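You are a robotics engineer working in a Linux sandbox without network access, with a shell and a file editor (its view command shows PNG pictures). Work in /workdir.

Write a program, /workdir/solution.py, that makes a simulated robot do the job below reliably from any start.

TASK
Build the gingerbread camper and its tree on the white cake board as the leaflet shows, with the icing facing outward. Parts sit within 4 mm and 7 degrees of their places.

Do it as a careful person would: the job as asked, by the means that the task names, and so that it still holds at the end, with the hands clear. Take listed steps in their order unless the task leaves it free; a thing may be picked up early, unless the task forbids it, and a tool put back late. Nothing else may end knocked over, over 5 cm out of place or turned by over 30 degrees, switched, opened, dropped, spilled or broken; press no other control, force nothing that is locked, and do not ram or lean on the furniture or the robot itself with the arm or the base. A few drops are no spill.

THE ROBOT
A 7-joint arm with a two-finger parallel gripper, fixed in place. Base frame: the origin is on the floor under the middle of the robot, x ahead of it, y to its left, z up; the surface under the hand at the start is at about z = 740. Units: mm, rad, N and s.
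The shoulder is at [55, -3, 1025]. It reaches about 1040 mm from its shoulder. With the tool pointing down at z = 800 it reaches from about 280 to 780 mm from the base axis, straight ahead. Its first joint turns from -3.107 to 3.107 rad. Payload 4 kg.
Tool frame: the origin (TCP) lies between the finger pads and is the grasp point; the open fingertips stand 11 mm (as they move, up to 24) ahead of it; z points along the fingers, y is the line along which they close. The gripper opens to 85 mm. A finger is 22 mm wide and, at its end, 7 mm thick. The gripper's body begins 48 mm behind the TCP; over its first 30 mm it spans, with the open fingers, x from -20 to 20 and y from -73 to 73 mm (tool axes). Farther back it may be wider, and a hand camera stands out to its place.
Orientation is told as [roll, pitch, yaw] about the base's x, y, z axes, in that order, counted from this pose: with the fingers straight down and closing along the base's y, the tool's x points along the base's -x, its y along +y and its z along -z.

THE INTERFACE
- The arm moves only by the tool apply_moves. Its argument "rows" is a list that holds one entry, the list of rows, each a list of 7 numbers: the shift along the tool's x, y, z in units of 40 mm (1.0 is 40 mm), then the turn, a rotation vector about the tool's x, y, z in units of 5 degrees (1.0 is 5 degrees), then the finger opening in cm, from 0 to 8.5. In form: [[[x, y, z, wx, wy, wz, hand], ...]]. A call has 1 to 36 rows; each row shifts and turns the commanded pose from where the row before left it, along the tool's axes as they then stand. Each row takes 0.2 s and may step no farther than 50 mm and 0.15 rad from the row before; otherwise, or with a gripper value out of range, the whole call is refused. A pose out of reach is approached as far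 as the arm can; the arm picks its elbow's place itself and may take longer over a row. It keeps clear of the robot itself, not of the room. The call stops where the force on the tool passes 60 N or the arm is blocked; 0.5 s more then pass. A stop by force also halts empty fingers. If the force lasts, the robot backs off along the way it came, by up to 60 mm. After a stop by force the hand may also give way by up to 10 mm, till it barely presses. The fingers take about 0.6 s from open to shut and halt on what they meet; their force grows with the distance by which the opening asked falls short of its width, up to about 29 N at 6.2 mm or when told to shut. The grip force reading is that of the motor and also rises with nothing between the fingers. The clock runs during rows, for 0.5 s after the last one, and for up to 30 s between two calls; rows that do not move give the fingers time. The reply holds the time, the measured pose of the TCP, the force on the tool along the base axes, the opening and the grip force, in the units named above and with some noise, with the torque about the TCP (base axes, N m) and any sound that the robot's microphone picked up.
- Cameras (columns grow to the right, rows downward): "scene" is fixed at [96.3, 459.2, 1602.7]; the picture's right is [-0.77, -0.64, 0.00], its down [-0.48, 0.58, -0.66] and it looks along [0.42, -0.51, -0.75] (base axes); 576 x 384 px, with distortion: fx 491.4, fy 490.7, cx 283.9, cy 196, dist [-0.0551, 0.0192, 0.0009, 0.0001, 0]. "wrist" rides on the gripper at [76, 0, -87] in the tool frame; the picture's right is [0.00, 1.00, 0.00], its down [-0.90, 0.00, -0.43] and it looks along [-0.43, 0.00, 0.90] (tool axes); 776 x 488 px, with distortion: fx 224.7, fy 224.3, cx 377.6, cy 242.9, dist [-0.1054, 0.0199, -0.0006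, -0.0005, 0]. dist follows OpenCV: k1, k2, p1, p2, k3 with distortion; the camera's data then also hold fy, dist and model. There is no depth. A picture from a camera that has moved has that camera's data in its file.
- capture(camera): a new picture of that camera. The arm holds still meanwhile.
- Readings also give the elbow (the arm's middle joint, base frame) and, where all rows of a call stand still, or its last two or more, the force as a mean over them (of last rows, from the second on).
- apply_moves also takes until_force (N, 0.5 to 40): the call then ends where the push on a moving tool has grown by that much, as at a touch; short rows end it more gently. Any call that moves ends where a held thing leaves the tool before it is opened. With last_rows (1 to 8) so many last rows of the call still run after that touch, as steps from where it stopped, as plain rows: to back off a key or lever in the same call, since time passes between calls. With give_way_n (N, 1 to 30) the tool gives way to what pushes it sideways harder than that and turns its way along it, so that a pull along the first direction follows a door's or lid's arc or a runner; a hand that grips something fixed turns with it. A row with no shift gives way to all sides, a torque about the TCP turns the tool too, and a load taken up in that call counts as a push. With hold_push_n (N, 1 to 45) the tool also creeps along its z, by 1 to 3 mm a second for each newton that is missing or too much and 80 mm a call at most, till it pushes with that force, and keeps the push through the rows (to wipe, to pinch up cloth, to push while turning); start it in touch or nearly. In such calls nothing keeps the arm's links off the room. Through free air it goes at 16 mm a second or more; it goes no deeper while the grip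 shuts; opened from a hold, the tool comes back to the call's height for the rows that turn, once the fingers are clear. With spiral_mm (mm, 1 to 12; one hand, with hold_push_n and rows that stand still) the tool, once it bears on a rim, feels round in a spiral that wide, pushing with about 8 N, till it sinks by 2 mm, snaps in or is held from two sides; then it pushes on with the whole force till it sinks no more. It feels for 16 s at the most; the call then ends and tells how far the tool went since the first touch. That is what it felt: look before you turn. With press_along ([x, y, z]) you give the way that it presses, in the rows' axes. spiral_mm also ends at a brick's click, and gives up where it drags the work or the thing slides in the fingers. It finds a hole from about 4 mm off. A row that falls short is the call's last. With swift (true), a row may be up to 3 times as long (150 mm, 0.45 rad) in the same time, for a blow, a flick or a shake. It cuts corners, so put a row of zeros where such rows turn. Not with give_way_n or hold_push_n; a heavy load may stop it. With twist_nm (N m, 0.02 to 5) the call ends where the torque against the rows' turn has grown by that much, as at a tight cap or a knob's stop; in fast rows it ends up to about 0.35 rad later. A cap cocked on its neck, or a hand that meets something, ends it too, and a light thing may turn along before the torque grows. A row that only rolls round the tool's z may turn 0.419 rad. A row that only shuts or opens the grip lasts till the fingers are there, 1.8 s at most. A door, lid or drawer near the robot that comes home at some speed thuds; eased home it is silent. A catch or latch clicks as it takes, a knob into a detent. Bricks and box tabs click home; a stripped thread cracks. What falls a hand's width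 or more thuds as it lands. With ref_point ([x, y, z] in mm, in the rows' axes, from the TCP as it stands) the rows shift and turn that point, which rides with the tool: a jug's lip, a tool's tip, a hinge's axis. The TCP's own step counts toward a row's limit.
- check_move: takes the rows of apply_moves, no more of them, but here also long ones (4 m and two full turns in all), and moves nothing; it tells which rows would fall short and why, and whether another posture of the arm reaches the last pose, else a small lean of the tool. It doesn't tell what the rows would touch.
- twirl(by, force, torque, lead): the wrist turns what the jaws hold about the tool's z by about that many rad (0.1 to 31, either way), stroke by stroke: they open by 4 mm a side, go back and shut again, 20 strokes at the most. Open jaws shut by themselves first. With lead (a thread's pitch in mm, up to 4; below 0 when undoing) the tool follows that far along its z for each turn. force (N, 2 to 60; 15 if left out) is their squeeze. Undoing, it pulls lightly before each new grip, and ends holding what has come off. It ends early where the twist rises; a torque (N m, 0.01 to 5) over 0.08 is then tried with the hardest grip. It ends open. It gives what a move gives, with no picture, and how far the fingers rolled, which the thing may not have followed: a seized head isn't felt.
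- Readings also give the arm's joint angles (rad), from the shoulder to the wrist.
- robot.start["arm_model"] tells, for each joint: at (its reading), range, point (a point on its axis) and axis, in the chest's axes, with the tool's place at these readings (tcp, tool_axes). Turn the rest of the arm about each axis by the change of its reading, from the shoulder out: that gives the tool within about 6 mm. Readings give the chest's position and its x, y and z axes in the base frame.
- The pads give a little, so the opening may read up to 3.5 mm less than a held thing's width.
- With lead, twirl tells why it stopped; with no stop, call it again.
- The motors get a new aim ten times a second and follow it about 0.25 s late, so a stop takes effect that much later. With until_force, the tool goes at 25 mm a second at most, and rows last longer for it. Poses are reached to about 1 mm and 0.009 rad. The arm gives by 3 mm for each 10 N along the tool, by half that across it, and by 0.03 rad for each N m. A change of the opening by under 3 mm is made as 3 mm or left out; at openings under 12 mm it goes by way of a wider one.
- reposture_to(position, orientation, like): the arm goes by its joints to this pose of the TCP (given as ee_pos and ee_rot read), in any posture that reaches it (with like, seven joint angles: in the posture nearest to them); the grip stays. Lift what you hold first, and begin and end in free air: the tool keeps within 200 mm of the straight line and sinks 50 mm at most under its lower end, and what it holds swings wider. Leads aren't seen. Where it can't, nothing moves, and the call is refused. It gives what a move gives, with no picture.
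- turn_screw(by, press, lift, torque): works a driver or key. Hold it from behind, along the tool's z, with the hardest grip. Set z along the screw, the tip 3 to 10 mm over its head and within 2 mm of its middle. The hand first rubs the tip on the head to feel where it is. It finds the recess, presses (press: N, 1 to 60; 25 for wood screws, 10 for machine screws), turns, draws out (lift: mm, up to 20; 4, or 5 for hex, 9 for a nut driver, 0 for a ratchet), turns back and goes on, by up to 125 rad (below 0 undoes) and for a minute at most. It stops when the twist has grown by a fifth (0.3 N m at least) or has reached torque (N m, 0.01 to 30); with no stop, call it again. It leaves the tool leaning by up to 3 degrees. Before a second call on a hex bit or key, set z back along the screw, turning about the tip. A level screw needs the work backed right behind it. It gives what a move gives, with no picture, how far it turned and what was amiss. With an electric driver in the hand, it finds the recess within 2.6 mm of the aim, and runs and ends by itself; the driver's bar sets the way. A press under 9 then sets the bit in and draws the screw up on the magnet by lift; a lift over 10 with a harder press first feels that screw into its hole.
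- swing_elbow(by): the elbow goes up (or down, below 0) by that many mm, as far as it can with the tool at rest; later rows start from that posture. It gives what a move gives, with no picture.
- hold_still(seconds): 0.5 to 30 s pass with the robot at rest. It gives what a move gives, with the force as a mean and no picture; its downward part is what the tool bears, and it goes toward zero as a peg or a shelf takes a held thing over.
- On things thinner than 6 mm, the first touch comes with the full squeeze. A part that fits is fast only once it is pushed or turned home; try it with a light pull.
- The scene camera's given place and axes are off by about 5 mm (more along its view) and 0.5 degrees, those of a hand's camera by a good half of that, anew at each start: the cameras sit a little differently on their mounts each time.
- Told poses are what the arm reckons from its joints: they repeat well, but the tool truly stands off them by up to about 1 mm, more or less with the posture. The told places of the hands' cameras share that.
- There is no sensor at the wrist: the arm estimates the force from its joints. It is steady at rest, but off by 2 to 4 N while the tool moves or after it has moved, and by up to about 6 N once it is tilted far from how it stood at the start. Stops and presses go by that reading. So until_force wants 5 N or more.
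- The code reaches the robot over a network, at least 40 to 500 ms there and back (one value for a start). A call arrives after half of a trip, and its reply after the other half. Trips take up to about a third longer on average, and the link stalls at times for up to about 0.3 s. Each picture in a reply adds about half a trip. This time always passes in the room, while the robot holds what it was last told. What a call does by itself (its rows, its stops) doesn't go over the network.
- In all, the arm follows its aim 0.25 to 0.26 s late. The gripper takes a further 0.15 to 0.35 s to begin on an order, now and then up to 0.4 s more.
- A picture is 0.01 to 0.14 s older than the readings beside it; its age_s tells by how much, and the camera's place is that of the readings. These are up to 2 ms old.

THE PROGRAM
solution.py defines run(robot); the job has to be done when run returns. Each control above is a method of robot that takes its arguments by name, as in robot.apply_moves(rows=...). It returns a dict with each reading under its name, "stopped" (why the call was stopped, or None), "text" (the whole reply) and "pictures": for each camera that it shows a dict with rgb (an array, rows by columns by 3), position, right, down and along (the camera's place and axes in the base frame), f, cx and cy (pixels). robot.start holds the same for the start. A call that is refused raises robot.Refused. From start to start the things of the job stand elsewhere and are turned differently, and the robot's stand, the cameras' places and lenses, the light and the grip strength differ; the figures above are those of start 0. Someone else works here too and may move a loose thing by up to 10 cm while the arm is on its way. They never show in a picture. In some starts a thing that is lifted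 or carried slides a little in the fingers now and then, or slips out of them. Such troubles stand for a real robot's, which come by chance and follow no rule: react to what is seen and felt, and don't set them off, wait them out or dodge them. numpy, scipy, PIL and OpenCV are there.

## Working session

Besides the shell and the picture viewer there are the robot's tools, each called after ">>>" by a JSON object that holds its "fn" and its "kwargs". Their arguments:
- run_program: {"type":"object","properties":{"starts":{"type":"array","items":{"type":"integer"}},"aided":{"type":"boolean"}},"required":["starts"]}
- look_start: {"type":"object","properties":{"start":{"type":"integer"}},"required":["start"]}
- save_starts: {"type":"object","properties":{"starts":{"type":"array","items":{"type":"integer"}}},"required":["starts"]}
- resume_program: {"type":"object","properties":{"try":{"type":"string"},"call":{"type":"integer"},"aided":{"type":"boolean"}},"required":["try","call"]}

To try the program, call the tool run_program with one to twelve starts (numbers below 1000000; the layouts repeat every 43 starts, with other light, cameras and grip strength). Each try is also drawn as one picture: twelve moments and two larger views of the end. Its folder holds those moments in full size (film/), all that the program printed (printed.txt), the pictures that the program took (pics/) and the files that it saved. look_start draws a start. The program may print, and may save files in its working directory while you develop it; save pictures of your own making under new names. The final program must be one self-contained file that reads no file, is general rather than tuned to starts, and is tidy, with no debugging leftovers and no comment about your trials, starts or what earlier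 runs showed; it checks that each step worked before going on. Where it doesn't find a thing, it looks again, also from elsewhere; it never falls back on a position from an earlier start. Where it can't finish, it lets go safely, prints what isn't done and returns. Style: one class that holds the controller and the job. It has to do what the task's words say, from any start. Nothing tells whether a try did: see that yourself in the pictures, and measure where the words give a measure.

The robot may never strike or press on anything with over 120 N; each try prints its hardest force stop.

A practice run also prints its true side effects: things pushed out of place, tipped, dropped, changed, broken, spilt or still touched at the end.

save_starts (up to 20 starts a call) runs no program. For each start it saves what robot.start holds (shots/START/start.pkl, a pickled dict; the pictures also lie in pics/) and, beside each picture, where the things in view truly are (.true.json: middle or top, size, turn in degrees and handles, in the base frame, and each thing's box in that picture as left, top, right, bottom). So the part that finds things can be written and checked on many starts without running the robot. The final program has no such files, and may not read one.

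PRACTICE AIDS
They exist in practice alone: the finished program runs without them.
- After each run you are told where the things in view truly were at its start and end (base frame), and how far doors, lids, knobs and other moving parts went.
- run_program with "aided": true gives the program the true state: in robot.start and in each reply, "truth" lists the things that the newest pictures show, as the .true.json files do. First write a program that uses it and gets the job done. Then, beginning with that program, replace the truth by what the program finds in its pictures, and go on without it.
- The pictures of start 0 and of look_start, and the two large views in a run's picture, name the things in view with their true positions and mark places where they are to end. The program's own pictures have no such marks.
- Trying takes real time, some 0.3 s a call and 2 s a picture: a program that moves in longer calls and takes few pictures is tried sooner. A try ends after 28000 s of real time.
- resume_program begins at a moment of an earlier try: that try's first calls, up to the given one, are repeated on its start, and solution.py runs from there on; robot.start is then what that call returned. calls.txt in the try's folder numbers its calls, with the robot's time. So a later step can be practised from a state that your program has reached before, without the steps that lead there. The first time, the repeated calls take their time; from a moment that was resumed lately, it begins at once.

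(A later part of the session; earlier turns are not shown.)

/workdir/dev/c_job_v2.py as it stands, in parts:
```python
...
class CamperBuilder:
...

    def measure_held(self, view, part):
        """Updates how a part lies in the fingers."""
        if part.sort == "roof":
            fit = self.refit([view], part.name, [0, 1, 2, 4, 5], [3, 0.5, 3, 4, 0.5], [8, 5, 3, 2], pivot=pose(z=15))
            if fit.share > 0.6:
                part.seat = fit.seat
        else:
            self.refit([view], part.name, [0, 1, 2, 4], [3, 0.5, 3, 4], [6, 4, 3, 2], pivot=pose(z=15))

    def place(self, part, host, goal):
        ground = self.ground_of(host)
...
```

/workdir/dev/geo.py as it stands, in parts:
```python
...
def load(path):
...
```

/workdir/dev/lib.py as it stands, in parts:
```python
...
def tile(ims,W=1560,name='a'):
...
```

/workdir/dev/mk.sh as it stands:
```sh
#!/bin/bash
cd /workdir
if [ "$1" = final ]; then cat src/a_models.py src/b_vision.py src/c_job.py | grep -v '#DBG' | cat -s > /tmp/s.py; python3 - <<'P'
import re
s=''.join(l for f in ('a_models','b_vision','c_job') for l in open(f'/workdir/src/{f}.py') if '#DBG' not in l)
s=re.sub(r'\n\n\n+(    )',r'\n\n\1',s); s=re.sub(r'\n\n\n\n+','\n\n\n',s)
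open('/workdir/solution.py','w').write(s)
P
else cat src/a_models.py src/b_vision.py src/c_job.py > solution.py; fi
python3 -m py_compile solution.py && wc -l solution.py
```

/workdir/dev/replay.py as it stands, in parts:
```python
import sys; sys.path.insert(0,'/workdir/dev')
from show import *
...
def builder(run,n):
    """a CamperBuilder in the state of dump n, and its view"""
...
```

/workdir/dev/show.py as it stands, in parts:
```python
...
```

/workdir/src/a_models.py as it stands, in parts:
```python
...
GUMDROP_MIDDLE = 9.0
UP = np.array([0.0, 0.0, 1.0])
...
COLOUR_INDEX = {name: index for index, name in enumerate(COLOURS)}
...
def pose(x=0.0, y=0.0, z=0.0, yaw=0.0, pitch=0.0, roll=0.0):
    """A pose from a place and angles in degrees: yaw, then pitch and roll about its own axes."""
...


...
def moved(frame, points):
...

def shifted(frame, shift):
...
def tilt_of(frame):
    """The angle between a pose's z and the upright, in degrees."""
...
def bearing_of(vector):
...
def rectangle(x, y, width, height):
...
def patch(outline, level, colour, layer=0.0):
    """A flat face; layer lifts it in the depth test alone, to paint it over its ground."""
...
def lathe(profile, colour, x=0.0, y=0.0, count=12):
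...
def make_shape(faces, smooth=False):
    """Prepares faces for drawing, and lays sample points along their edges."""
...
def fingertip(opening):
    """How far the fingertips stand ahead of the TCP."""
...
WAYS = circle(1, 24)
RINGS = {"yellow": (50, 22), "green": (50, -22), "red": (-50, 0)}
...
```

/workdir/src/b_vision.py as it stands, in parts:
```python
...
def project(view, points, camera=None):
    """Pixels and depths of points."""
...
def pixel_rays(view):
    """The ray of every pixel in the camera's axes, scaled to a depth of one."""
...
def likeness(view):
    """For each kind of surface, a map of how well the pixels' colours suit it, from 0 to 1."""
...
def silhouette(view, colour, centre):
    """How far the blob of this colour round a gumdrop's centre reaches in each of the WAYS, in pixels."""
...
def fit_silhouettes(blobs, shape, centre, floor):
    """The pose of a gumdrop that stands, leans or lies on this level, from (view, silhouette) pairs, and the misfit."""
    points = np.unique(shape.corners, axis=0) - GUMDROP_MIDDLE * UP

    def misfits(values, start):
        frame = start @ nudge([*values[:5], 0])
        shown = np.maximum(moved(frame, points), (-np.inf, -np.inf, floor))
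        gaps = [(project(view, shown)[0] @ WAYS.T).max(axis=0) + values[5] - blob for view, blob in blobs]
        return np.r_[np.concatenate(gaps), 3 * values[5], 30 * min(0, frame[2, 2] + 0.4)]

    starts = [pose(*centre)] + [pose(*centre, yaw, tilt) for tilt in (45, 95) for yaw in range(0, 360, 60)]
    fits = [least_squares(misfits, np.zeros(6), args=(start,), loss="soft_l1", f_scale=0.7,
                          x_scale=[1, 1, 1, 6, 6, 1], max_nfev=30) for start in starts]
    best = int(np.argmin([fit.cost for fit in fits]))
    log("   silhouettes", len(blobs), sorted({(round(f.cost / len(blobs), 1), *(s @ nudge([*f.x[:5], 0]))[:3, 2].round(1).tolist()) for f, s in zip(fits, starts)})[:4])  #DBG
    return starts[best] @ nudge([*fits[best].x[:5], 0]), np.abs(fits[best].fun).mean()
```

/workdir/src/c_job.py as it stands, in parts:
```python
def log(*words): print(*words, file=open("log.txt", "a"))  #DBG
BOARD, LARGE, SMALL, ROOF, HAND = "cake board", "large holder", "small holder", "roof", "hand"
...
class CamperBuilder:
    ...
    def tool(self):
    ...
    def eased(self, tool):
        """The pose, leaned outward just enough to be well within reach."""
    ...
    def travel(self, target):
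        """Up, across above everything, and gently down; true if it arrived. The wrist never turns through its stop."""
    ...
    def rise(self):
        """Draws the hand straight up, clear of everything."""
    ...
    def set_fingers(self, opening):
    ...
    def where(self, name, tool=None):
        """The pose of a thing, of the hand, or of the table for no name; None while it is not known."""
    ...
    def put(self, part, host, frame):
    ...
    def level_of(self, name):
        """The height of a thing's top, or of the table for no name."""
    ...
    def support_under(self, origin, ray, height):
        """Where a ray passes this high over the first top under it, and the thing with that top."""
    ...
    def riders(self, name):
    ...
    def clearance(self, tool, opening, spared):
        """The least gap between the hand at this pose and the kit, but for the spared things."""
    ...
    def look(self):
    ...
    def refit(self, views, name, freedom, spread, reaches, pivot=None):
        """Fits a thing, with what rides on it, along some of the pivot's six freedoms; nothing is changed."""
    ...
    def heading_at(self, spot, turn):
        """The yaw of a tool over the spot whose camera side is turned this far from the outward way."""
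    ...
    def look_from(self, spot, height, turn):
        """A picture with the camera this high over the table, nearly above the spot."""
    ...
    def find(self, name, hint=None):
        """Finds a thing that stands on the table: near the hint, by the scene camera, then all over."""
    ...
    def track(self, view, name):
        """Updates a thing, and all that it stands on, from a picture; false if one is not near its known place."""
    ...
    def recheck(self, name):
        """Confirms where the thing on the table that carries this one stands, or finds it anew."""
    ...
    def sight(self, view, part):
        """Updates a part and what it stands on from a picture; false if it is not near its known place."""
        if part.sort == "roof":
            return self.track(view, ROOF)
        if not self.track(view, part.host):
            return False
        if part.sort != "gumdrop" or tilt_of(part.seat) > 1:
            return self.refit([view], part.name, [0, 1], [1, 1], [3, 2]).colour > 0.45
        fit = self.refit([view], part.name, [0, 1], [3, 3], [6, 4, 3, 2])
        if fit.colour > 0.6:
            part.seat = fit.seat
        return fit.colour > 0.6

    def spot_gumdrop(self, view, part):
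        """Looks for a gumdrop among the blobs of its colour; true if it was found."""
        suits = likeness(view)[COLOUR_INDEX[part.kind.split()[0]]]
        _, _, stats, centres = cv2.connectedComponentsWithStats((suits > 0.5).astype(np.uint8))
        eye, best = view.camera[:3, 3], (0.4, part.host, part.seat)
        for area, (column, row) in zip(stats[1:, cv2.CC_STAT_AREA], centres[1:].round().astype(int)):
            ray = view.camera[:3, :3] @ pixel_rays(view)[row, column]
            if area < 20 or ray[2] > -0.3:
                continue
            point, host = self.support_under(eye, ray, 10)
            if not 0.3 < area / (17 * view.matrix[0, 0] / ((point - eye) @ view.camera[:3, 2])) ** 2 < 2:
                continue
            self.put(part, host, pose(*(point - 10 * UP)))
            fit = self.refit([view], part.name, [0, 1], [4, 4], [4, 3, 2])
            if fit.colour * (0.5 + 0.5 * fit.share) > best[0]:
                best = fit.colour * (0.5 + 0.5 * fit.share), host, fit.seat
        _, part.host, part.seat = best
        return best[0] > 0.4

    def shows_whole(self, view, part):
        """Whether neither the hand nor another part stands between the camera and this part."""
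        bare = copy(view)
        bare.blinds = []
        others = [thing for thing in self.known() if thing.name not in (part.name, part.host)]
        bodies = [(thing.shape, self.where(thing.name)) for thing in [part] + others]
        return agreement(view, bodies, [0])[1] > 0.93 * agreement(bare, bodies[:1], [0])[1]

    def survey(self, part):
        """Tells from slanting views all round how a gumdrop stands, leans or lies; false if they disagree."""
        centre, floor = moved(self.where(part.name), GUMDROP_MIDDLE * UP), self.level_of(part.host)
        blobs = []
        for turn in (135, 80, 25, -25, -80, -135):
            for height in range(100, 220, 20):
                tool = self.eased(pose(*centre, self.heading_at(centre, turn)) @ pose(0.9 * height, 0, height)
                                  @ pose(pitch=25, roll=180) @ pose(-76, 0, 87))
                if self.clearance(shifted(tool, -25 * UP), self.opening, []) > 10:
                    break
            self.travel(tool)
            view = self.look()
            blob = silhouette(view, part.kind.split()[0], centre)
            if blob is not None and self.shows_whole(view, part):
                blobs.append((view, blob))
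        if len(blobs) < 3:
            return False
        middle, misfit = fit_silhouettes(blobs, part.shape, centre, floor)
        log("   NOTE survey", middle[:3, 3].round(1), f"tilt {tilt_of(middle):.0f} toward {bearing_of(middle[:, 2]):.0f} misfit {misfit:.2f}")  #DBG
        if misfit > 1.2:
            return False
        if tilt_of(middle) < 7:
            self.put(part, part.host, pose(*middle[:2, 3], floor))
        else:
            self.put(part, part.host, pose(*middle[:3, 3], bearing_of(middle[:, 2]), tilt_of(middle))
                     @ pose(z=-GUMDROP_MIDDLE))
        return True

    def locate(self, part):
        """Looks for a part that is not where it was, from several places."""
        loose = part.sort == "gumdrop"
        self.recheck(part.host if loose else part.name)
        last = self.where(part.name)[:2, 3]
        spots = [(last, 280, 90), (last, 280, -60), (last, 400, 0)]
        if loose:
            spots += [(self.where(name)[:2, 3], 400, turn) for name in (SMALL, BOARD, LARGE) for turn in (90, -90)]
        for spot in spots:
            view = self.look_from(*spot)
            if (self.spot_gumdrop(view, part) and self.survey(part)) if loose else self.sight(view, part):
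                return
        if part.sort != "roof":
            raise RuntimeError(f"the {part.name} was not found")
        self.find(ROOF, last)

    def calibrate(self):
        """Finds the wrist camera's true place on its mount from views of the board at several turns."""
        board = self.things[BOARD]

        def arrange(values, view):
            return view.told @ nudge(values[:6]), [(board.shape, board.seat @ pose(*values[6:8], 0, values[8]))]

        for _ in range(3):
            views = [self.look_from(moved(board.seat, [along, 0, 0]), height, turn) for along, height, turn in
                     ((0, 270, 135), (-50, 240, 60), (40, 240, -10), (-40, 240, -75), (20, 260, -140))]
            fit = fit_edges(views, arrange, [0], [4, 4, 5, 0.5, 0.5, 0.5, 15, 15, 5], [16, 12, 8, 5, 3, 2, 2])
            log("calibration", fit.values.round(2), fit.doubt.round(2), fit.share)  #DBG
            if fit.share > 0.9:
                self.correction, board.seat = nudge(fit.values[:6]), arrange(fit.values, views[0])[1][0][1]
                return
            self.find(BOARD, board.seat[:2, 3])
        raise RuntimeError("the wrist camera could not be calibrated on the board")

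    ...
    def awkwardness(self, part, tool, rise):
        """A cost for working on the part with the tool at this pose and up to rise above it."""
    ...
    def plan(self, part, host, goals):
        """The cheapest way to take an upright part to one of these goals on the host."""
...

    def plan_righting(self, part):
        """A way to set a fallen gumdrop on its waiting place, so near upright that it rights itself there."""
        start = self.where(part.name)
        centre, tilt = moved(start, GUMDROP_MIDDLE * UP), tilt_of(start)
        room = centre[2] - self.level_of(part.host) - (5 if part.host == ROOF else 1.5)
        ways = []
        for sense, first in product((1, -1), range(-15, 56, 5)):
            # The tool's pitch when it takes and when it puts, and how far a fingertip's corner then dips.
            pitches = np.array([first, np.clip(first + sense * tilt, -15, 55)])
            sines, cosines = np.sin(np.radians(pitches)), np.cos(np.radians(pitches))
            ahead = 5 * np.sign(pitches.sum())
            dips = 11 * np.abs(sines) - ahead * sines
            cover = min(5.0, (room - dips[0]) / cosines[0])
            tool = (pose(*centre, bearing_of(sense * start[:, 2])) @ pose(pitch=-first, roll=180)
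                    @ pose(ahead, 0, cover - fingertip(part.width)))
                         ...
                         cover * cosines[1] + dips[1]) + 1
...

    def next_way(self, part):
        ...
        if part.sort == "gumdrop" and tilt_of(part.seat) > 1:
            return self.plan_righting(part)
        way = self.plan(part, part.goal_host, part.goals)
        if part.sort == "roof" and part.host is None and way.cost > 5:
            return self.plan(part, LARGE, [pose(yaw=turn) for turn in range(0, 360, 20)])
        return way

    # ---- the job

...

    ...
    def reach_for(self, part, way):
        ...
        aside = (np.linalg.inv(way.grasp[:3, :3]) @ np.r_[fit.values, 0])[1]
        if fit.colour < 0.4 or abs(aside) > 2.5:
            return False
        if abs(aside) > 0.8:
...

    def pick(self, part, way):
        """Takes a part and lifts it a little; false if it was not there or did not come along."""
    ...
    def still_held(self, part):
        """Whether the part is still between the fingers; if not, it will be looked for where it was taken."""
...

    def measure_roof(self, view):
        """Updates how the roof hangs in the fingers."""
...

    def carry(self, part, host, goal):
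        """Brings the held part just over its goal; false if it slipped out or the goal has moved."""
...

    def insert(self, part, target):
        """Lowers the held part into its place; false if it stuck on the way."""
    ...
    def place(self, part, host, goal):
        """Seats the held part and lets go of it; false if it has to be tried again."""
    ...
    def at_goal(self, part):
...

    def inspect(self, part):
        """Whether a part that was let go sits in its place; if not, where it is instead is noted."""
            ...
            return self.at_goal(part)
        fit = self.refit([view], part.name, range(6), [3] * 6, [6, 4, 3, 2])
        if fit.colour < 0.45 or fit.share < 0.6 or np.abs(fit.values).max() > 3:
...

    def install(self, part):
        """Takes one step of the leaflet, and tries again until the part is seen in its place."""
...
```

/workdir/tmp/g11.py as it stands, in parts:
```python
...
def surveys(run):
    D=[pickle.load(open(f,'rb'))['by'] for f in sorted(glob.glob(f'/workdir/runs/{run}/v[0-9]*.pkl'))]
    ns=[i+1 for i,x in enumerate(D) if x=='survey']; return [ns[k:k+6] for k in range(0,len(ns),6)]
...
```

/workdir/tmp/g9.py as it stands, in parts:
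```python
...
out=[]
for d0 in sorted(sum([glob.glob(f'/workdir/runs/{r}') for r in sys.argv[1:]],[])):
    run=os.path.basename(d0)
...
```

```bash
cd /workdir && cat > tmp/g15.py <<'P'
import sys; sys.path.insert(0,'/workdir/dev')
from replay import *
np.set_printoptions(suppress=True,linewidth=200,precision=2)
rows=[]
for d0 in sorted(sum([glob.glob(f'/workdir/runs/{r}') for r in sys.argv[1:]],[])):
    run=os.path.basename(d0)
    D=[pickle.load(open(f,'rb')) for f in sorted(glob.glob(d0+'/v[0-9]*.pkl'))]
    for c in RINGS:
        name=c+' gumdrop'
        idx=[i for i,d in enumerate(D[:-1]) if d['state'][name][0]=='hand' and D[i+1]['state'][name][0]=='roof']
        for i in idx:
            b,v,d=builder(run,i+1)
            g=[t for t in d['truth'] if name in t['name']]; r=[t for t in d['truth'] if 'roof' in t['name']]
            if not g or not r: continue
            b.track(v,ROOF); part=b.things[name]; T=v.tool[:3,:3]
            ring=moved(pose(*r[0]['centre'],r[0]['yaw']),[*RINGS[c],0]); ringb=moved(b.where(ROOF),[*RINGS[c],0])
            gb=b.where(name,v.tool)[:3,3]
            f=b.refit([v],name,[0,1],[2,2],[4,3,2]); gf=(v.tool@f.seat)[:3,3]
            # the ring alone
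            sh=b.things[ROOF].shape; b.things[ROOF].shape=make_shape(lathe([(14, 7), (13.5, 10.5), (10.5, 10.5), (10, 7)], "white", *RINGS[c])+patch(rectangle(0,0,300,300),7,'cookie'))
            true=((np.array(g[0]['centre'])-ring)@T)[:2]
            rows.append([*(true-((gb-ringb)@T)[:2]),*(true-((gf-ringb)@T)[:2]),*((gf-gb)@T)[:2],f.share])
a=np.array(rows); print(len(a)); print(a.mean(0)); print(a.std(0)); print(np.corrcoef(a[:,0],a[:,4])[0,1],np.corrcoef(a[:,1],a[:,5])[0,1], a[:,6].min())
P
python3 tmp/g15.py '034_*' '035_*' '041_*'; python3 tmp/g15.py '042_*'
```

```text
70
[0.63 0.24 0.28 0.09 0.35 0.14 0.93]
[0.7  0.54 0.59 0.53 0.4  0.23 0.1 ]
0.5386566361514094 0.24561357685756433 0.5263157894736842
12
[-0.37 -0.18 -0.17  0.08 -0.2  -0.26  0.99]
[0.44 0.58 0.29 0.58 0.3  0.06 0.02]
0.7498254472408268 0.1195207613271744 0.9583333333333334
```

```bash
cd /workdir && cp src/c_job.py dev/c_job_v3.py && python3 - <<'P'
s=open('src/c_job.py').read()
def rep(a,b):
    global s
    assert s.count(a)==1,(s.count(a),a)
    s=s.replace(a,b)
def cut(a,b,new):
    global s
    i,j=s.index(a),s.index(b); assert i<j
    s=s[:i]+new+s[j:]
cut('    def spot_gumdrop(self','    def shows_whole(','''    def spot_gumdrop(self, views, part):
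        """Looks among the blobs of its colour for a gumdrop that all views show at one place, unlike a printed one."""
        view, colour = views[0], COLOUR_INDEX[part.kind.split()[0]]
        mask = (likeness(view).argmax(axis=0) == colour) & (likeness(view)[colour] > 0.55)
        _, _, stats, centres = cv2.connectedComponentsWithStats(mask.astype(np.uint8))
        eye, best = view.camera[:3, 3], (0.55, part.host, part.seat)
        for area, (column, row) in zip(stats[1:, cv2.CC_STAT_AREA], centres[1:].round().astype(int)):
            ray = view.camera[:3, :3] @ pixel_rays(view)[row, column]
            if area < 20 or ray[2] > -0.3:
                continue
            point, host = self.support_under(eye, ray, 10)
            if not 0.3 < area / (17 * view.matrix[0, 0] / ((point - eye) @ view.camera[:3, 2])) ** 2 < 2.5:
                continue
            self.put(part, host, pose(*(point - 10 * UP)))
            fit = self.refit([view], part.name, [0, 1], [4, 4], [4, 3, 2])
            part.seat = fit.seat
            colours = [self.refit([other], part.name, [0, 1], [2, 2], [3, 2]).colour for other in views[1:]]
            merit = min(fit.colour, *colours) * (0.7 + 0.3 * fit.share)
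            if merit > best[0]:
                best = merit, host, fit.seat
        merit, part.host, part.seat = best
        return merit > 0.55

''')
cut('    def survey(self','        if len(blobs) < 3:','''    def look_round(self, part, turns):
        """Slanting pictures of a gumdrop from these sides, from as near as the kit allows."""
        centre, views = moved(self.where(part.name), GUMDROP_MIDDLE * UP), []
        for turn in turns:
            for height in range(100, 220, 20):
                tool = self.eased(pose(*centre, self.heading_at(centre, turn)) @ pose(0.9 * height, 0, height)
                                  @ pose(pitch=25, roll=180) @ pose(-76, 0, 87))
                if self.clearance(shifted(tool, -25 * UP), self.opening, []) > 10:
                    break
            self.travel(tool)
            views.append(self.look())
        return views

    def survey(self, part):
        """Tells from views all round how a gumdrop stands, leans or lies; false if they disagree."""
        centre, floor = moved(self.where(part.name), GUMDROP_MIDDLE * UP), self.level_of(part.host)
        blobs = [(view, silhouette(view, part.kind.split()[0], centre))
                 for view in self.look_round(part, (135, 80, 25, -25, -80, -135)) if self.shows_whole(view, part)]
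        blobs = [(view, blob) for view, blob in blobs if blob is not None]
''')
cut('    def locate(self','    def calibrate(','''    def locate_gumdrop(self, part):
        """Looks for a gumdrop round its last place, then round the holders and the board."""
        self.recheck(part.host)
        for name, turn in product((part.name, SMALL, BOARD, LARGE), (90, -60)):
            views = [self.look_from(self.where(name)[:2, 3], height, turn) for height in (280, 400)]
            if self.spot_gumdrop(views, part) and self.survey(part):
                return
        raise RuntimeError(f"the {part.name} was not found")

    def locate(self, part):
        """Looks for a part that is not where it was, from several places."""
        if part.sort == "gumdrop":
            return self.locate_gumdrop(part)
        self.recheck(part.name)
        last = self.where(part.name)[:2, 3]
        if any(self.sight(self.look_from(last, height, turn), part) for height, turn in ((280, 90), (280, -60), (400, 0))):
            return
        if part.sort != "roof":
            raise RuntimeError(f"the {part.name} was not found")
        self.find(ROOF, last)

''')
rep('''            return self.plan_righting(part)
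''','''            return self.plan_righting(part)
        if part.host == ROOF:
            return self.plan(part, SMALL, [part.home @ pose(z=1, yaw=turn) for turn in range(0, 360, 30)])
''')
rep('''        if fit.colour < 0.4 or abs(aside) > 2.5:
''','''        if fit.area < 150:
            return True
        if fit.colour < 0.4 or abs(aside) > 2.5:
''')
rep('''            if part.sort == "roof":
                self.measure_roof(self.look())
''','''            if part.sort == "roof":
                self.measure_held(self.look(), part)
''')
cut('    def measure_roof(self','    def carry(','''    def measure_held(self, view, part):
        """Updates how the roof or an upright gumdrop hangs in the fingers."""
        if part.sort == "roof":
            fit = self.refit([view], ROOF, [0, 1, 2, 4, 5], [3, 0.5, 3, 4, 0.5], [8, 5, 3, 2], pivot=pose(z=15))
        else:
            fit = self.refit([view], part.name, [0, 1], [1, 1], [4, 3, 2])
        if fit.share > 0.6:
            part.seat = fit.seat

''')
rep('''            if part.sort == "roof":
                self.measure_roof(view)
''','''            if ROOF in (part.name, host):
                self.measure_held(view, part)
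''')
cut('    def inspect(self','        fit = self.refit([view], part.name, range(6)','''    def sits_in_ring(self, part):
        """Whether a gumdrop stands on the floor of its ring; one that is caught on the rim stands higher."""
        if self.at_goal(part):
            views = self.look_round(part, (120, 45, -45, -120))
            fit = self.refit(views, ROOF, [0, 1, 5], [2, 2, 2], [4, 3, 2])
            if fit.share > 0.5:
                self.things[ROOF].seat = fit.seat
                level = self.refit(views, ROOF, [2], [2], [3, 2]).values[0]
                fit = self.refit(views, part.name, [0, 1, 2], [3, 3, 3], [6, 4, 3, 2])
                log(f"   ring height {fit.values[2] - level:.2f} share {fit.share:.2f}", "NOTE" if fit.values[2] - level > 0.4 else "")  #DBG
                if fit.colour > 0.6 and fit.share > 0.6 and np.linalg.norm(fit.values[:2]) < 2.5:
                    return fit.values[2] - level < 0.65
        self.locate(part)
        return False

    def inspect(self, part):
        """Whether a part that was let go sits in its place; if not, where it is instead is noted."""
        if part.sort == "gumdrop":
            return self.sits_in_ring(part) or (self.at_goal(part) and self.sits_in_ring(part))
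''')
rep("fit = self.refit([view], part.name, range(6), [3] * 6","fit = self.refit([self.look()], part.name, range(6), [3] * 6")
open('src/c_job.py','w').write(s)
P
dev/mk.sh
cat > tmp/g16.py <<'P'
import sys; sys.path.insert(0,'/workdir/dev')
from replay import *
import time
ok=0;n=0
for d0 in sorted(sum([glob.glob(f'/workdir/runs/{r}') for r in sys.argv[1:]],[])):
    run=os.path.basename(d0)
    D=[pickle.load(open(f,'rb')) for f in sorted(glob.glob(d0+'/v[0-9]*.pkl'))]
    # views of the small holder from above: before the first wheel and at the gumdrops
    i=[k for k,d in enumerate(D) if d['state']['small holder'][1] is not None][0]
    j=[k for k,d in enumerate(D) if d['by']=='reach_for'][0]
    b,v2,d=builder(run,j+1); _,v1,_=builder(run,i)
    res=[]
    for c in RINGS:
        part=b.things[c+' gumdrop']; home=part.seat; part.seat=pose(0,0,-500)
        f=b.spot_gumdrop([v1,v2],part); t=[t for t in d['truth'] if part.name in t['name']]
        res.append((bool(f),round(float(np.linalg.norm(b.where(part.name)[:2,3]-t[0]['centre'][:2])),1))); part.host,part.seat=SMALL,home
    # the printed ones
    print(run,res)
b,v1,d=builder('041_start58',60); _,v2,_=builder('041_start58',63); part=b.things['yellow gumdrop']
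print(b.spot_gumdrop([v1,v2],part),b.where(part.name)[:3,3])
for a,c in ((65,62),(62,65),(61,62)):
    b,v1,d=builder('041_start58',a); _,v2,_=builder('041_start58',c)
    for col in RINGS:
        part=b.things[col+' gumdrop']; part.seat=pose(0,0,-500); print(a,c,col,b.spot_gumdrop([v1,v2],part),b.where(part.name)[:3,3].round())
P
python3 tmp/g16.py '034_*' '041_*'
```

```text
1381 solution.pyTraceback (most recent call last):
  File "/workdir/tmp/g16.py", line 10, in <module>
    j=[k for k,d in enumerate(D) if d['by']=='reach_for'][0]
      ~~~~~~~~~~~~~~~~~~~~~~~~~~~~~~~~~~~~~~~~~~~~~~~~~~~^^^
IndexError: list index out of range
```

```bash
cd /workdir && sed -i "s/d\['by'\]=='reach_for'\]/d['by'] in ('reach_for','pick')]/" tmp/g16.py && python3 tmp/g16.py '034_*' '041_*'
```

```text
034_start44 [(True, 0.9), (True, 0.6), (True, 0.3)]
034_start45 [(True, 0.2), (True, 0.2), (True, 0.2)]
034_start46 [(True, 1.2), (True, 0.3), (True, 1.1)]
034_start47 [(True, 1.1), (True, 1.3), (True, 1.5)]
034_start48 [(True, 1.1), (True, 1.6), (True, 1.6)]
034_start49 [(True, 0.4), (True, 0.8), (True, 0.8)]
034_start50 [(True, 0.8), (True, 0.5), (True, 1.4)]
034_start51 [(True, 0.9), (True, 0.5), (True, 0.7)]
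034_start52 [(True, 0.5), (True, 0.4), (True, 0.9)]
034_start53 [(True, 0.1), (True, 0.4), (True, 0.7)]
034_start54 [(True, 0.8), (True, 0.7), (True, 0.5)]
034_start55 [(True, 0.6), (True, 0.6), (True, 0.4)]
041_start56 [(True, 0.8), (True, 1.0), (True, 1.6)]
041_start57 [(True, 1.6), (True, 1.3), (True, 1.2)]
041_start58 [(True, 0.6), (True, 1.0), (True, 0.7)]
041_start59 [(True, 1.4), (True, 0.9), (True, 1.2)]
041_start60 [(True, 0.2), (True, 0.7), (True, 0.3)]
041_start61 [(True, 1.2), (True, 0.7), (True, 0.7)]
041_start62 [(True, 0.9), (True, 0.7), (True, 1.1)]
041_start86 [(True, 1.4), (True, 0.9), (True, 1.2)]
041_start87 [(True, 1.7), (True, 1.2), (True, 1.0)]
041_start88 [(True, 0.7), (True, 0.4), (True, 1.0)]
041_start89 [(True, 1.4), (True, 0.8), (True, 1.5)]
041_start90 [(True, 0.9), (True, 0.9), (True, 1.0)]
True [ 129.80105307 -413.21812706  762.        ]
65 62 yellow False [ 104. -425.  262.]
65 62 green False [ 104. -425.  262.]
65 62 red False [ 104. -425.  262.]
62 65 yellow False [ 104. -425.  262.]
62 65 green False [ 104. -425.  262.]
62 65 red False [ 104. -425.  262.]
61 62 yellow True [ 130. -413.  762.]
61 62 green True [ 116. -349.  762.]
61 62 red True [  28. -415.  762.]
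```

```bash
cd /workdir && cat > tmp/p5.py <<'P'
import sys; sys.path.insert(0,'/workdir/dev')
from replay import *
rng=np.random.default_rng(0)
b,v,d=builder('041_start58',59); part=b.things['yellow gumdrop']
print('   x: '+' '.join(f'{x:4d}' for x in range(-80,81,10)))
for y in range(65,-66,-10):
    row=[]
    for x in range(-80,81,10):
        part.host,part.seat=SMALL,pose(x,y)
        p=b.where(part.name)[:3,3]
        pts=np.vstack([moved(b.where(t.name),t.shape.points) for t in b.riders(SMALL) if t is not part])
        pts=pts[(pts[:,2]>761)&(pts[:,2]<783)]
        if np.linalg.norm(pts[:,:2]-p[:2],axis=1).min()<10 or (abs(y-45)<12 and 10<abs(x)<82): row.append('   .'); continue
        w=b.plan(part,ROOF,part.goals[::3]); g=b.clearance(b.where(part.name)@w.grasp,part.width+14,[part.name]); row.append(f'{g:4.0f}')
    print(f'y {y:3d} '+' '.join(row),flush=True)
P
time python3 tmp/p5.py
```

```text
   x:  -80  -70  -60  -50  -40  -30  -20  -10    0   10   20   30   40   50   60   70   80
y  65    7    5    0    0    0    0    1    1    5    0    0    0    0    0    0    1    1
y  55    .    .    .    .    .    .    .    .    5    1    .    .    .    .    .    .    .
y  45    .    .    .    .    .    .    .    .    5    .    .    .    .    .    .    .    .
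y  35    .    .    .    .    .    .    .    .    5    1    .    .    .    .    .    .    .
y  25    7    5    0    0    0    0    1    1    5    0    0    0    0    0    0    1    1
y  15    6    6    6    6    6    6    6    6    5    1    1    1    1    1    1    1    3
y   5   10   10   10   10   10   10   10    8    5    1    5    1    1    1    1    5    9
y  -5   13   13   13   13   13   13   13   12    9    9   10    9    9    9    9    9    9
y -15   21   21   21   21   21   21   21   10   10   10   11   17   13    8   19   19   10
y -25   15   15   18   17   14   15   15   16   19   19   15    9   15    8   12   11    9
y -35   15   14    9   10   14   15   19   19   19   20   10    9   14    9    9    9   18
y -45   11    .    .    .    .    6   11   18   30   20   11   11    .    .    .    .   16
y -55    7    .    .    .    .    7    8   23   32   24   15    7    .    .    .    .    7
y -65   15    .    .    .    .   11    8   20   30   29   21   15    .    .    .    .   11
real	0m11.576s
user	0m11.677s
sys	0m0.072s
```

```bash
cd /workdir && python3 - <<'P'
s=open('src/c_job.py').read()
def rep(a,b):
    global s
    assert s.count(a)==1,(s.count(a),a)
    s=s.replace(a,b)
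def cut(a,b,new):
    global s
    i,j=s.index(a),s.index(b); assert i<j
    s=s[:i]+new+s[j:]
cut('    def plan_righting(self','    # ---- the job','''    def plan_return(self, part):
        """A way to set a stray gumdrop on its waiting place, so near upright that it rights itself there."""
        start = self.where(part.name)
        centre, tilt = moved(start, GUMDROP_MIDDLE * UP), tilt_of(start)
        room = centre[2] - self.level_of(part.host) - (5.5 if part.host == ROOF else 1.5)
        ways = []
        for heading, first in product(range(0, 360, 180 if tilt > 1 else 30), range(-15, 56, 5 if tilt > 1 else 15)):
            # The tool's pitch when it takes and when it puts, and how far a fingertip's corner then dips.
            pitches = np.array([first, np.clip(first + np.cos(np.radians(heading)) * tilt, -15, 55)])
            sines, cosines = np.sin(np.radians(pitches)), np.cos(np.radians(pitches))
            ahead = 5 * np.sign(pitches.sum())
            dips = 11 * np.abs(sines) - ahead * sines
            cover = min(5.0, (room - dips[0]) / cosines[0])
            tool = (pose(*centre, bearing_of(start[:, 2]) + heading) @ pose(pitch=-first, roll=180)
                    @ pose(ahead, 0, cover - fingertip(part.width)))
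            grasp, left = np.linalg.inv(start) @ tool, tilt - np.ptp(pitches)
            height = max(GUMDROP_MIDDLE * np.cos(np.radians(left)) + 9 * np.sin(np.radians(left)),
                         cover * cosines[1] + dips[1]) + 1
            goals = [part.home @ pose(z=height, yaw=turn, pitch=left) @ pose(z=-GUMDROP_MIDDLE) for turn in range(0, 360, 30)]
            putting, choice = min((self.awkwardness(part, self.where(SMALL) @ goal @ grasp, 25), choice)
                                  for choice, goal in enumerate(goals))
            cost = (self.awkwardness(part, tool, 18) + putting + left / 4 + 2 * max(0, left - 30)
                    + 10 * max(0, 3.5 - cover) + np.abs(pitches).sum() / 20)
            ways.append(SimpleNamespace(cost=cost, host=SMALL, goal=goals[choice], grasp=grasp, lean=0, width=18.4))
            ways[-1].note = f"NOTE return heading {heading} pitches {pitches} cover {cover:.1f} left {left:.0f} height {height:.1f}"  #DBG
        return min(ways, key=lambda way: way.cost)

    def next_way(self, part):
        """Straight to its place, unless a stray gumdrop or a far roof has to be gripped anew on a holder."""
        if part.sort == "gumdrop" and (tilt_of(part.seat) > 1 or part.host == ROOF):
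            return self.plan_return(part)
        way = self.plan(part, part.goal_host, part.goals)
        if part.sort == "gumdrop" and self.clearance(self.where(part.name) @ way.grasp, way.width + 14, [part.name]) < 3:
            return self.plan_return(part)
        if part.sort == "roof" and part.host is None and way.cost > 5:
            return self.plan(part, LARGE, [pose(yaw=turn) for turn in range(0, 360, 20)])
        return way

''')
open('src/c_job.py','w').write(s)
P
dev/mk.sh; sed -i 's/w=b.plan(part,ROOF,part.goals\[::3\]); /part.goals=part.goals[:4]; w=b.next_way(part); /; s/range(65,-66,-10)/(65,55,35,28,22,15,5)/; s/row.append(f.{g:4.0f}.)/row.append(f"{g:3.0f}"+(w.note.split("[")[1].split(".")[0].strip()[:1] if w.host==SMALL else " "))/' tmp/p5.py; time python3 tmp/p5.py
```

```text
1381 solution.py
   x:  -80  -70  -60  -50  -40  -30  -20  -10    0   10   20   30   40   50   60   70   80
y  65   7    5    63   24   94   64   94   20   5    74   84   00   2-   13   1-   4-  10-
y  55    .    .    .    .    .    .    .    .   5    00    .    .    .    .    .    .    .
y  35    .    .    .    .    .    .    .    .   5    00    .    .    .    .    .    .    .
y  28   5    5    21   74   63   63   54   34   5    43   24   21   00   23   00   61   71
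y  22  10    6    51   31   31   53   74   94   5    83   73   61   31   63   31   61  111
y  15  10    8    6    6    6    6    6    6    5    81   81   91   81   81   81   71   71
y   5  11   10    9   10   10   10   10    8    5   181   5   111  101  141  131   5    9 
real	0m46.607s
user	0m46.731s
sys	0m0.060s
```

```bash
cd /workdir && cat > tmp/x4.py <<'P'
def truth(part):
    return [(t["centre"], t["tilt"]) for t in b.truth if part.name in t["name"]]
def misplace(part, spot):
    home, part.home = part.home, pose(*spot)
    way = b.plan_return(part); part.home = home
    log("HARNESS", way.note, b.pick(part, way), b.place(part, way.host, way.goal)); b.look(); log("HARNESS put", truth(part))
    part.seat = home
def topple(part, host, spot):
    way = b.plan(part, ROOF, part.goals); b.pick(part, way)
    p = moved(b.where(host), spot)
    tool = pose(*p, b.heading_at(p, 90)) @ pose(pitch=-58, roll=180) @ pose(z=-20)
    b.travel(tool); b.set_fingers(32); b.still_held(part); b.rise(); b.look(); log("HARNESS toppled", truth(part))
y, g, r = [b.things[c + " gumdrop"] for c in ("yellow", "green", "red")]
b.locate(y); b.install(y); log("HARNESS installed", truth(y))
misplace(g, (40, 17)); b.install(g); log("HARNESS installed", truth(g))
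topple(r, SMALL, (20, -40, 18)); b.install(r); log("HARNESS installed", truth(r))
P
python3 dev/mkres.py 041_start58 59 tmp/x4.py
```

```text
1381 solution.py
step yellow gumdrop call 267 (if no scene pictures were taken) 74 74
```

>>> {"fn": "resume_program", "kwargs": {"try": "041_start58", "call": 267, "aided": true}}

```text
start 58: the program crashed; ended at 802 s after 206 calls; force stops 0; side effects: none; picture: runs/043_start58/film.png
truly, at the start (base frame, mm): slotted cake board middle [379.0, -303.0, 751.0], turned -147.0 degrees; door side cookie middle [528.0, -65.0, 801.0], turned -116.0 degrees; window side cookie middle [595.0, -97.0, 801.0], turned 64.0 degrees; end wall cookie middle [684.0, -86.0, 793.0], turned -116.0 degrees; chocolate wheel cookie middle [135.0, -389.0, 771.0], turned -143.0 degrees; end wall cookie middle [642.0, -173.0, 793.0], turned -116.0 degrees; chocolate wheel cookie middle [62.0, -445.0, 771.0], turned -143.0 degrees; roof cookie middle [235.0, -623.0, 751.0], turned -83.0 degrees; red gumdrop middle [28.0, -414.0, 772.0], turned -143.0 degrees; green gumdrop middle [116.0, -348.0, 772.0], turned -143.0 degrees; yellow gumdrop middle [72.0, -381.0, 772.0], turned -143.0 degrees; forked tree cookie middle [169.0, -433.0, 792.0], turned -143.0 degrees; pointed tree cookie middle [95.0, -489.0, 796.0], turned -143.0 degrees; small cookie holder middle [105.0, -425.0, 751.0], turned -143.0 degrees
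truly, at the end (base frame, mm): slotted cake board middle [379.0, -303.0, 751.0], turned -147.0 degrees; door side cookie middle [390.0, -251.0, 801.0], turned -147.0 degrees; window side cookie middle [430.0, -313.0, 801.0], turned 33.0 degrees; chocolate wheel cookie middle [458.0, -314.0, 771.0], turned -147.0 degrees; end wall cookie middle [462.0, -248.0, 793.0], turned 123.0 degrees; chocolate wheel cookie middle [399.0, -226.0, 771.0], turned -147.0 degrees; roof cookie middle [410.0, -282.0, 855.0], turned -147.0 degrees; red gumdrop middle [28.0, -414.0, 772.0], turned -143.0 degrees; green gumdrop middle [82.0, -463.0, 772.0], turned -53.0 degrees; yellow gumdrop middle [380.0, -328.0, 861.0], turned -140.0 degrees; forked tree cookie middle [169.0, -433.0, 792.0], turned -143.0 degrees; pointed tree cookie middle [95.0, -489.0, 796.0], turned -143.0 degrees; large cookie holder middle [595.0, -97.0, 751.0], turned -116.0 degrees; camping bowl middle [711.0, 81.0, 764.0], turned -135.0 degrees; camping bowl middle [714.0, 226.0, 764.0], turned -135.0 degrees; camping bowl middle [856.0, 85.0, 764.0], turned -135.0 degrees
Traceback (most recent call last):
  File "solution.py", line 1410, in run
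    misplace(g, (40, 17)); b.install(g); log("HARNESS installed", truth(g))
                           ~~~~~~~~~^^^
  File "solution.py", line 1313, in install
    self.locate(part)
    ~~~~~~~~~~~^^^^^^
  File "solution.py", line 1059, in locate
    return self.locate_gumdrop(part)
           ~~~~~~~~~~~~~~~~~~~^^^^^^
  File "solution.py", line 1054, in locate_gumdrop
    raise RuntimeError(f"the {part.name} was not found")
RuntimeError: the green gumdrop was not found
```

```bash
cd /workdir && grep -E "HARNESS|ring|NOTE|stopped|STEP|plan|FAILED|LOST|GAVE|grip|lag|HEARD" runs/043_start58/log.txt | cut -c1-170
```

```text
   NOTE survey [ 129.8 -412.9  771.1] tilt 3 toward -16 misfit 0.42
   plan yellow gumdrop: cost 0.1 roof heading 300 pitch 0 lean 0 goal 5
   grip asked 15.95 gap 16.5 force 1.9 [0.4, -0.6, -1.0]
   ring height -0.38 share 0.85 
HARNESS installed [([380.0, -328.0, 861.0], 0)]
   grip asked 17.95 gap 18.0 force 0.0 [-1.1, -0.2, -0.9]
   grip asked 17.30 gap 17.2 force 0.0 [-1.1, -0.2, -1.0]
   grip asked 16.45 gap 16.7 force 2.2 [-1.1, -0.2, -0.9]
HARNESS NOTE return heading 210 pitches [15. 15.] cover 5.0 left 0 height 10.0 True True
HARNESS put [([82.0, -463.0, 772.0], 0)]
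   plan green gumdrop: cost 0.0 roof heading 60 pitch 0 lean 0 goal 1
   PICK FAILED
   NOTE survey [  82.2 -463.2  771.3] tilt 3 toward -20 misfit 1.65
   NOTE survey [  82.1 -463.3  771.3] tilt 3 toward -20 misfit 1.53
   NOTE survey [  82.2 -463.2  771.2] tilt 2 toward -8 misfit 1.56
   NOTE survey [  82.2 -463.2  771.3] tilt 4 toward -1 misfit 1.70
```

```bash
cd /workdir && cat > tmp/g17.py <<'P'
import sys; sys.path.insert(0,'/workdir/dev')
from replay import *
run,name=sys.argv[1:3]
D=[pickle.load(open(f,'rb')) for f in sorted(glob.glob(f'/workdir/runs/{run}/v[0-9]*.pkl'))]
ns=[int(a) for a in sys.argv[3:]] or [i+1 for i,d in enumerate(D) if d['by']=='look_round'][10:16]; print(ns); ims=[]
for n in ns:
    b,v,d=builder(run,n); part=b.things[name]; F=b.where(name); centre=moved(F,GUMDROP_MIDDLE*UP)
    s=silhouette(v,name.split()[0],centre); px=project(v,moved(F,part.shape.corners))[0]; c0=project(v,centre)[0].astype(int)-40
    im=cv2.resize(d['picture']['rgb'][c0[1]:c0[1]+80,c0[0]:c0[0]+80],None,fx=5,fy=5,interpolation=cv2.INTER_CUBIC)
    h=cv2.convexHull(((px-c0+.5)*5-.5).astype(np.int32)); cv2.polylines(im,[h],True,(0,255,255),1)
    if s is not None:
        P=np.array([np.linalg.solve(WAYS[[k-1,k]],s[[k-1,k]]) for k in range(24)]); cv2.polylines(im,[((P-c0+.5)*5-.5).astype(np.int32)],True,(255,0,255),1)
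    cv2.putText(im,f'{n} {b.shows_whole(v,part)}',(4,16),0,.55,(255,255,0),1); ims.append(im)
tile(ims)
P
python3 tmp/g17.py 043_start58 'green gumdrop'
```

```text
[30, 31, 32, 33, 34, 35]
```

View /workdir/tmp/a.png

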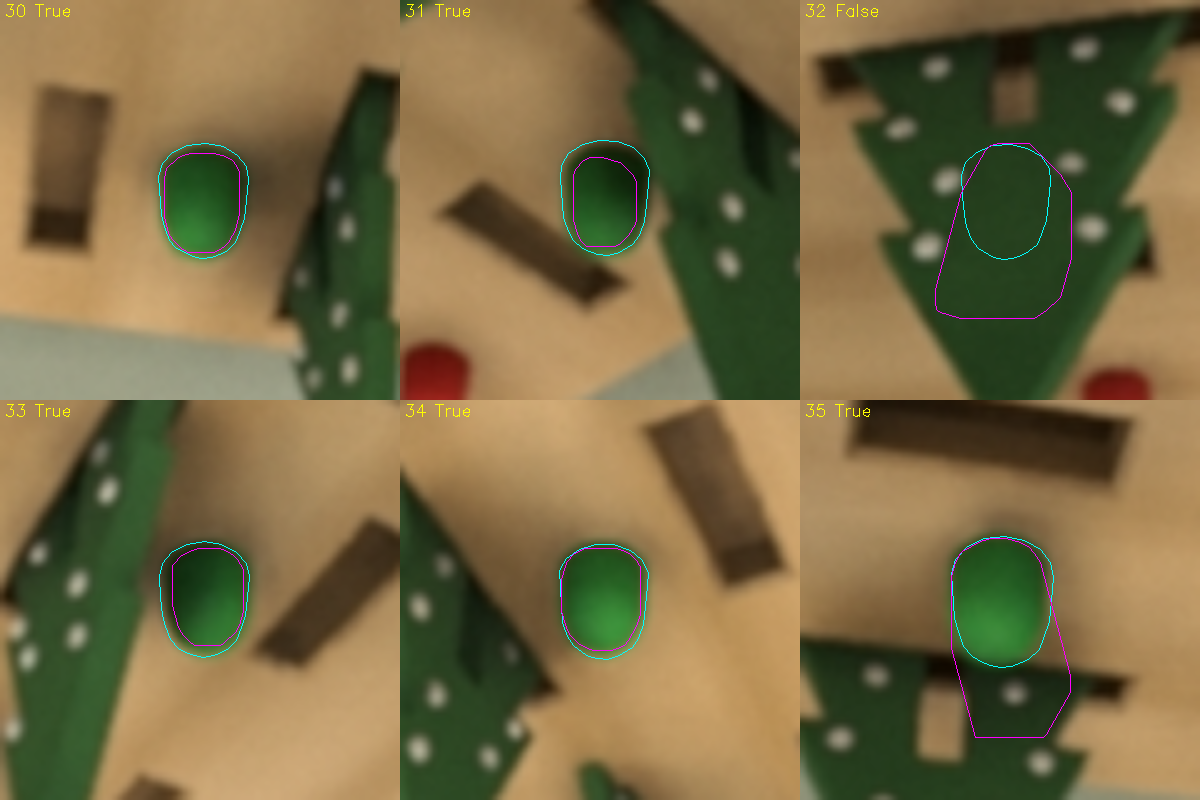

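```bash
cd /workdir && python3 - <<'P'
s=open('src/c_job.py').read()
def cut(a,b,new):
    global s
    i,j=s.index(a),s.index(b); assert i<j
    s=s[:i]+new+s[j:]
cut('    def survey(self','        if len(blobs) < 3:','''    def survey(self, part):
        """Tells from views all round how a gumdrop stands, leans or lies; false if they disagree."""
        views = self.look_round(part, (135, 80, 25, -25, -80, -135))
        fit = self.refit(views, part.name, [0, 1, 2], [3, 3, 3], [6, 4, 3, 2])
        if fit.share > 0.8 and fit.colour > 0.6 and fit.count > 60 and abs(fit.values[2]) < 0.8:
            log("   NOTE upright")  #DBG
            part.seat = part.seat @ pose(*fit.values[:2])
            return True
        centre, floor = moved(self.where(part.name), GUMDROP_MIDDLE * UP), self.level_of(part.host)
        blobs = [(view, silhouette(view, part.kind.split()[0], centre)) for view in views if self.shows_whole(view, part)]
        blobs = [(view, blob) for view, blob in blobs if blob is not None]
''')
s=s.replace("        if misfit > 1.2:","        if misfit > 1.5:")
open('src/c_job.py','w').write(s)
s=open('src/b_vision.py').read()
s=s.replace("np.abs(fits[best].fun).mean()","np.percentile(np.abs(fits[best].fun), 60)")
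open('src/b_vision.py','w').write(s)
P
dev/mk.sh; cat > tmp/g18.py <<'P'
import sys; sys.path.insert(0,'/workdir/dev')
from replay import *
np.set_printoptions(suppress=True,linewidth=200,precision=2)
import lib
def groups(run):
    D=[pickle.load(open(f,'rb'))['by'] for f in sorted(glob.glob(f'/workdir/runs/{run}/v[0-9]*.pkl'))]
    return D
cases=[('043_start58','green gumdrop',30),('043_start58','yellow gumdrop',4),('040_start17','yellow gumdrop',4),('040_start17','yellow gumdrop',18),('041_start56','yellow gumdrop',73),('041_start89','red gumdrop',77),('041_start61','yellow gumdrop',73),('037_start17','yellow gumdrop',int(sys.argv[1]))]
for run,name,n0 in cases:
    views=[]
    for n in range(n0,n0+6): b,v,d=builder(run,n); views.append(v)
    part=b.things[name]; b.look_round=lambda *a: views
    f=b.refit(views,name,[0,1,2],[3,3,3],[6,4,3,2])
    centre, floor = moved(b.where(part.name), GUMDROP_MIDDLE * UP), b.level_of(part.host)
    blobs = [(view, silhouette(view, part.kind.split()[0], centre)) for view in views if b.shows_whole(view, part)]
    m,mis=fit_silhouettes([x for x in blobs if x[1] is not None],part.shape,centre,floor)
    print(run,d['by'],f.values,round(f.share,2),f.count,round(f.colour,2),'sil',round(tilt_of(m)),round(mis,2),b.survey(part),round(tilt_of(part.seat)),[(t['centre'],t['tilt']) for t in d['truth'] if name in t['name']])
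P
grep -n -B3 silhou runs/037_start17/log.txt | cut -c1-80 | head -5; python3 tmp/g18.py 3
```

```text
1386 solution.py
11-   survey -25 160 351 363 True
12-   survey -80 140 459 475 True
13-   survey -135 100 864 878 True
14:   silhouettes 5 [(np.float64(4.0), 0.4, -0.6, 0.7), (np.float64(4.1), 0.4, -
--
043_start58 look_round [-0.71 -0.52 -0.16] 1.0 160 0.73 sil 3 0.59 True 0 [([82.0, -463.0, 772.0], 0)]
043_start58 look_round [ 0.04 -0.17 -0.32] 0.92 177 0.91 sil 3 0.33 True 0 [([130.0, -413.0, 772.0], 0)]
040_start17 look [-0.08  1.34  0.03] 0.42 85 0.83 sil 69 0.59 True 69 [([458.0, -384.0, 862.0], 69)]
040_start17 look [ 0.   -0.03 -0.12] 1.0 297 0.94 sil 1 0.28 True 0 [([151.0, -505.0, 772.0], 0)]
041_start56 survey [-0.74 -0.22 -0.36] 0.98 184 0.93 sil 1 0.31 True 0 [([141.0, -622.0, 772.0], 0)]
041_start89 survey [-0.69  0.99  0.86] 0.79 258 0.92 sil 7 0.42 True 0 [([272.0, -325.0, 862.0], 12)]
041_start61 survey [ 0.04  1.04 -0.32] 0.81 159 0.87 sil 6 0.59 True 0 [([344.0, -491.0, 861.0], 0)]
037_start17 look [ 3.07 -3.2  -4.5 ] 0.61 76 0.93 sil 42 0.56 True 42 [([220.0, -512.0, 767.0], 51)]
```

```bash
cd /workdir && python3 - <<'P'
s=open('src/c_job.py').read()
old='''                self.locate(part)
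                part.done = self.at_goal(part)
'''
assert old in s
s=s.replace(old,'''                part.done = self.inspect(part)
''')
open('src/c_job.py','w').write(s)
P
python3 dev/mkres.py 041_start58 59 tmp/x4.py
```

```text
1385 solution.py
step yellow gumdrop call 267 (if no scene pictures were taken) 74 74
```

>>> {"fn": "resume_program", "kwargs": {"try": "041_start58", "call": 267, "aided": true}}

```text
start 58: the program ran to its end; ended at 1173 s after 431 calls; force stops 0; side effects: none; picture: runs/044_start58/film.png
truly, at the start (base frame, mm): slotted cake board middle [379.0, -303.0, 751.0], turned -147.0 degrees; door side cookie middle [528.0, -65.0, 801.0], turned -116.0 degrees; window side cookie middle [595.0, -97.0, 801.0], turned 64.0 degrees; end wall cookie middle [684.0, -86.0, 793.0], turned -116.0 degrees; chocolate wheel cookie middle [135.0, -389.0, 771.0], turned -143.0 degrees; end wall cookie middle [642.0, -173.0, 793.0], turned -116.0 degrees; chocolate wheel cookie middle [62.0, -445.0, 771.0], turned -143.0 degrees; roof cookie middle [235.0, -623.0, 751.0], turned -83.0 degrees; red gumdrop middle [28.0, -414.0, 772.0], turned -143.0 degrees; green gumdrop middle [116.0, -348.0, 772.0], turned -143.0 degrees; yellow gumdrop middle [72.0, -381.0, 772.0], turned -143.0 degrees; forked tree cookie middle [169.0, -433.0, 792.0], turned -143.0 degrees; pointed tree cookie middle [95.0, -489.0, 796.0], turned -143.0 degrees; small cookie holder middle [105.0, -425.0, 751.0], turned -143.0 degrees
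truly, at the end (base frame, mm): slotted cake board middle [379.0, -303.0, 751.0], turned -147.0 degrees; door side cookie middle [390.0, -251.0, 801.0], turned -147.0 degrees; window side cookie middle [430.0, -313.0, 801.0], turned 33.0 degrees; end wall cookie middle [462.0, -248.0, 793.0], turned 123.0 degrees; chocolate wheel cookie middle [399.0, -226.0, 771.0], turned -147.0 degrees; roof cookie middle [410.0, -282.0, 855.0], turned -147.0 degrees; red gumdrop middle [452.0, -255.0, 861.0], turned 172.0 degrees; green gumdrop middle [355.0, -291.0, 861.0], turned 48.0 degrees; yellow gumdrop middle [380.0, -328.0, 861.0], turned -140.0 degrees; forked tree cookie middle [301.0, -353.0, 792.0], turned 33.0 degrees; pointed tree cookie middle [301.0, -353.0, 809.0], turned -57.0 degrees; leaflet middle [579.0, -496.0, 873.0], turned -143.0 degrees; large cookie holder middle [595.0, -97.0, 751.0], turned -116.0 degrees; small cookie holder middle [105.0, -425.0, 751.0], turned -143.0 degrees
The camper and its tree are built.
```

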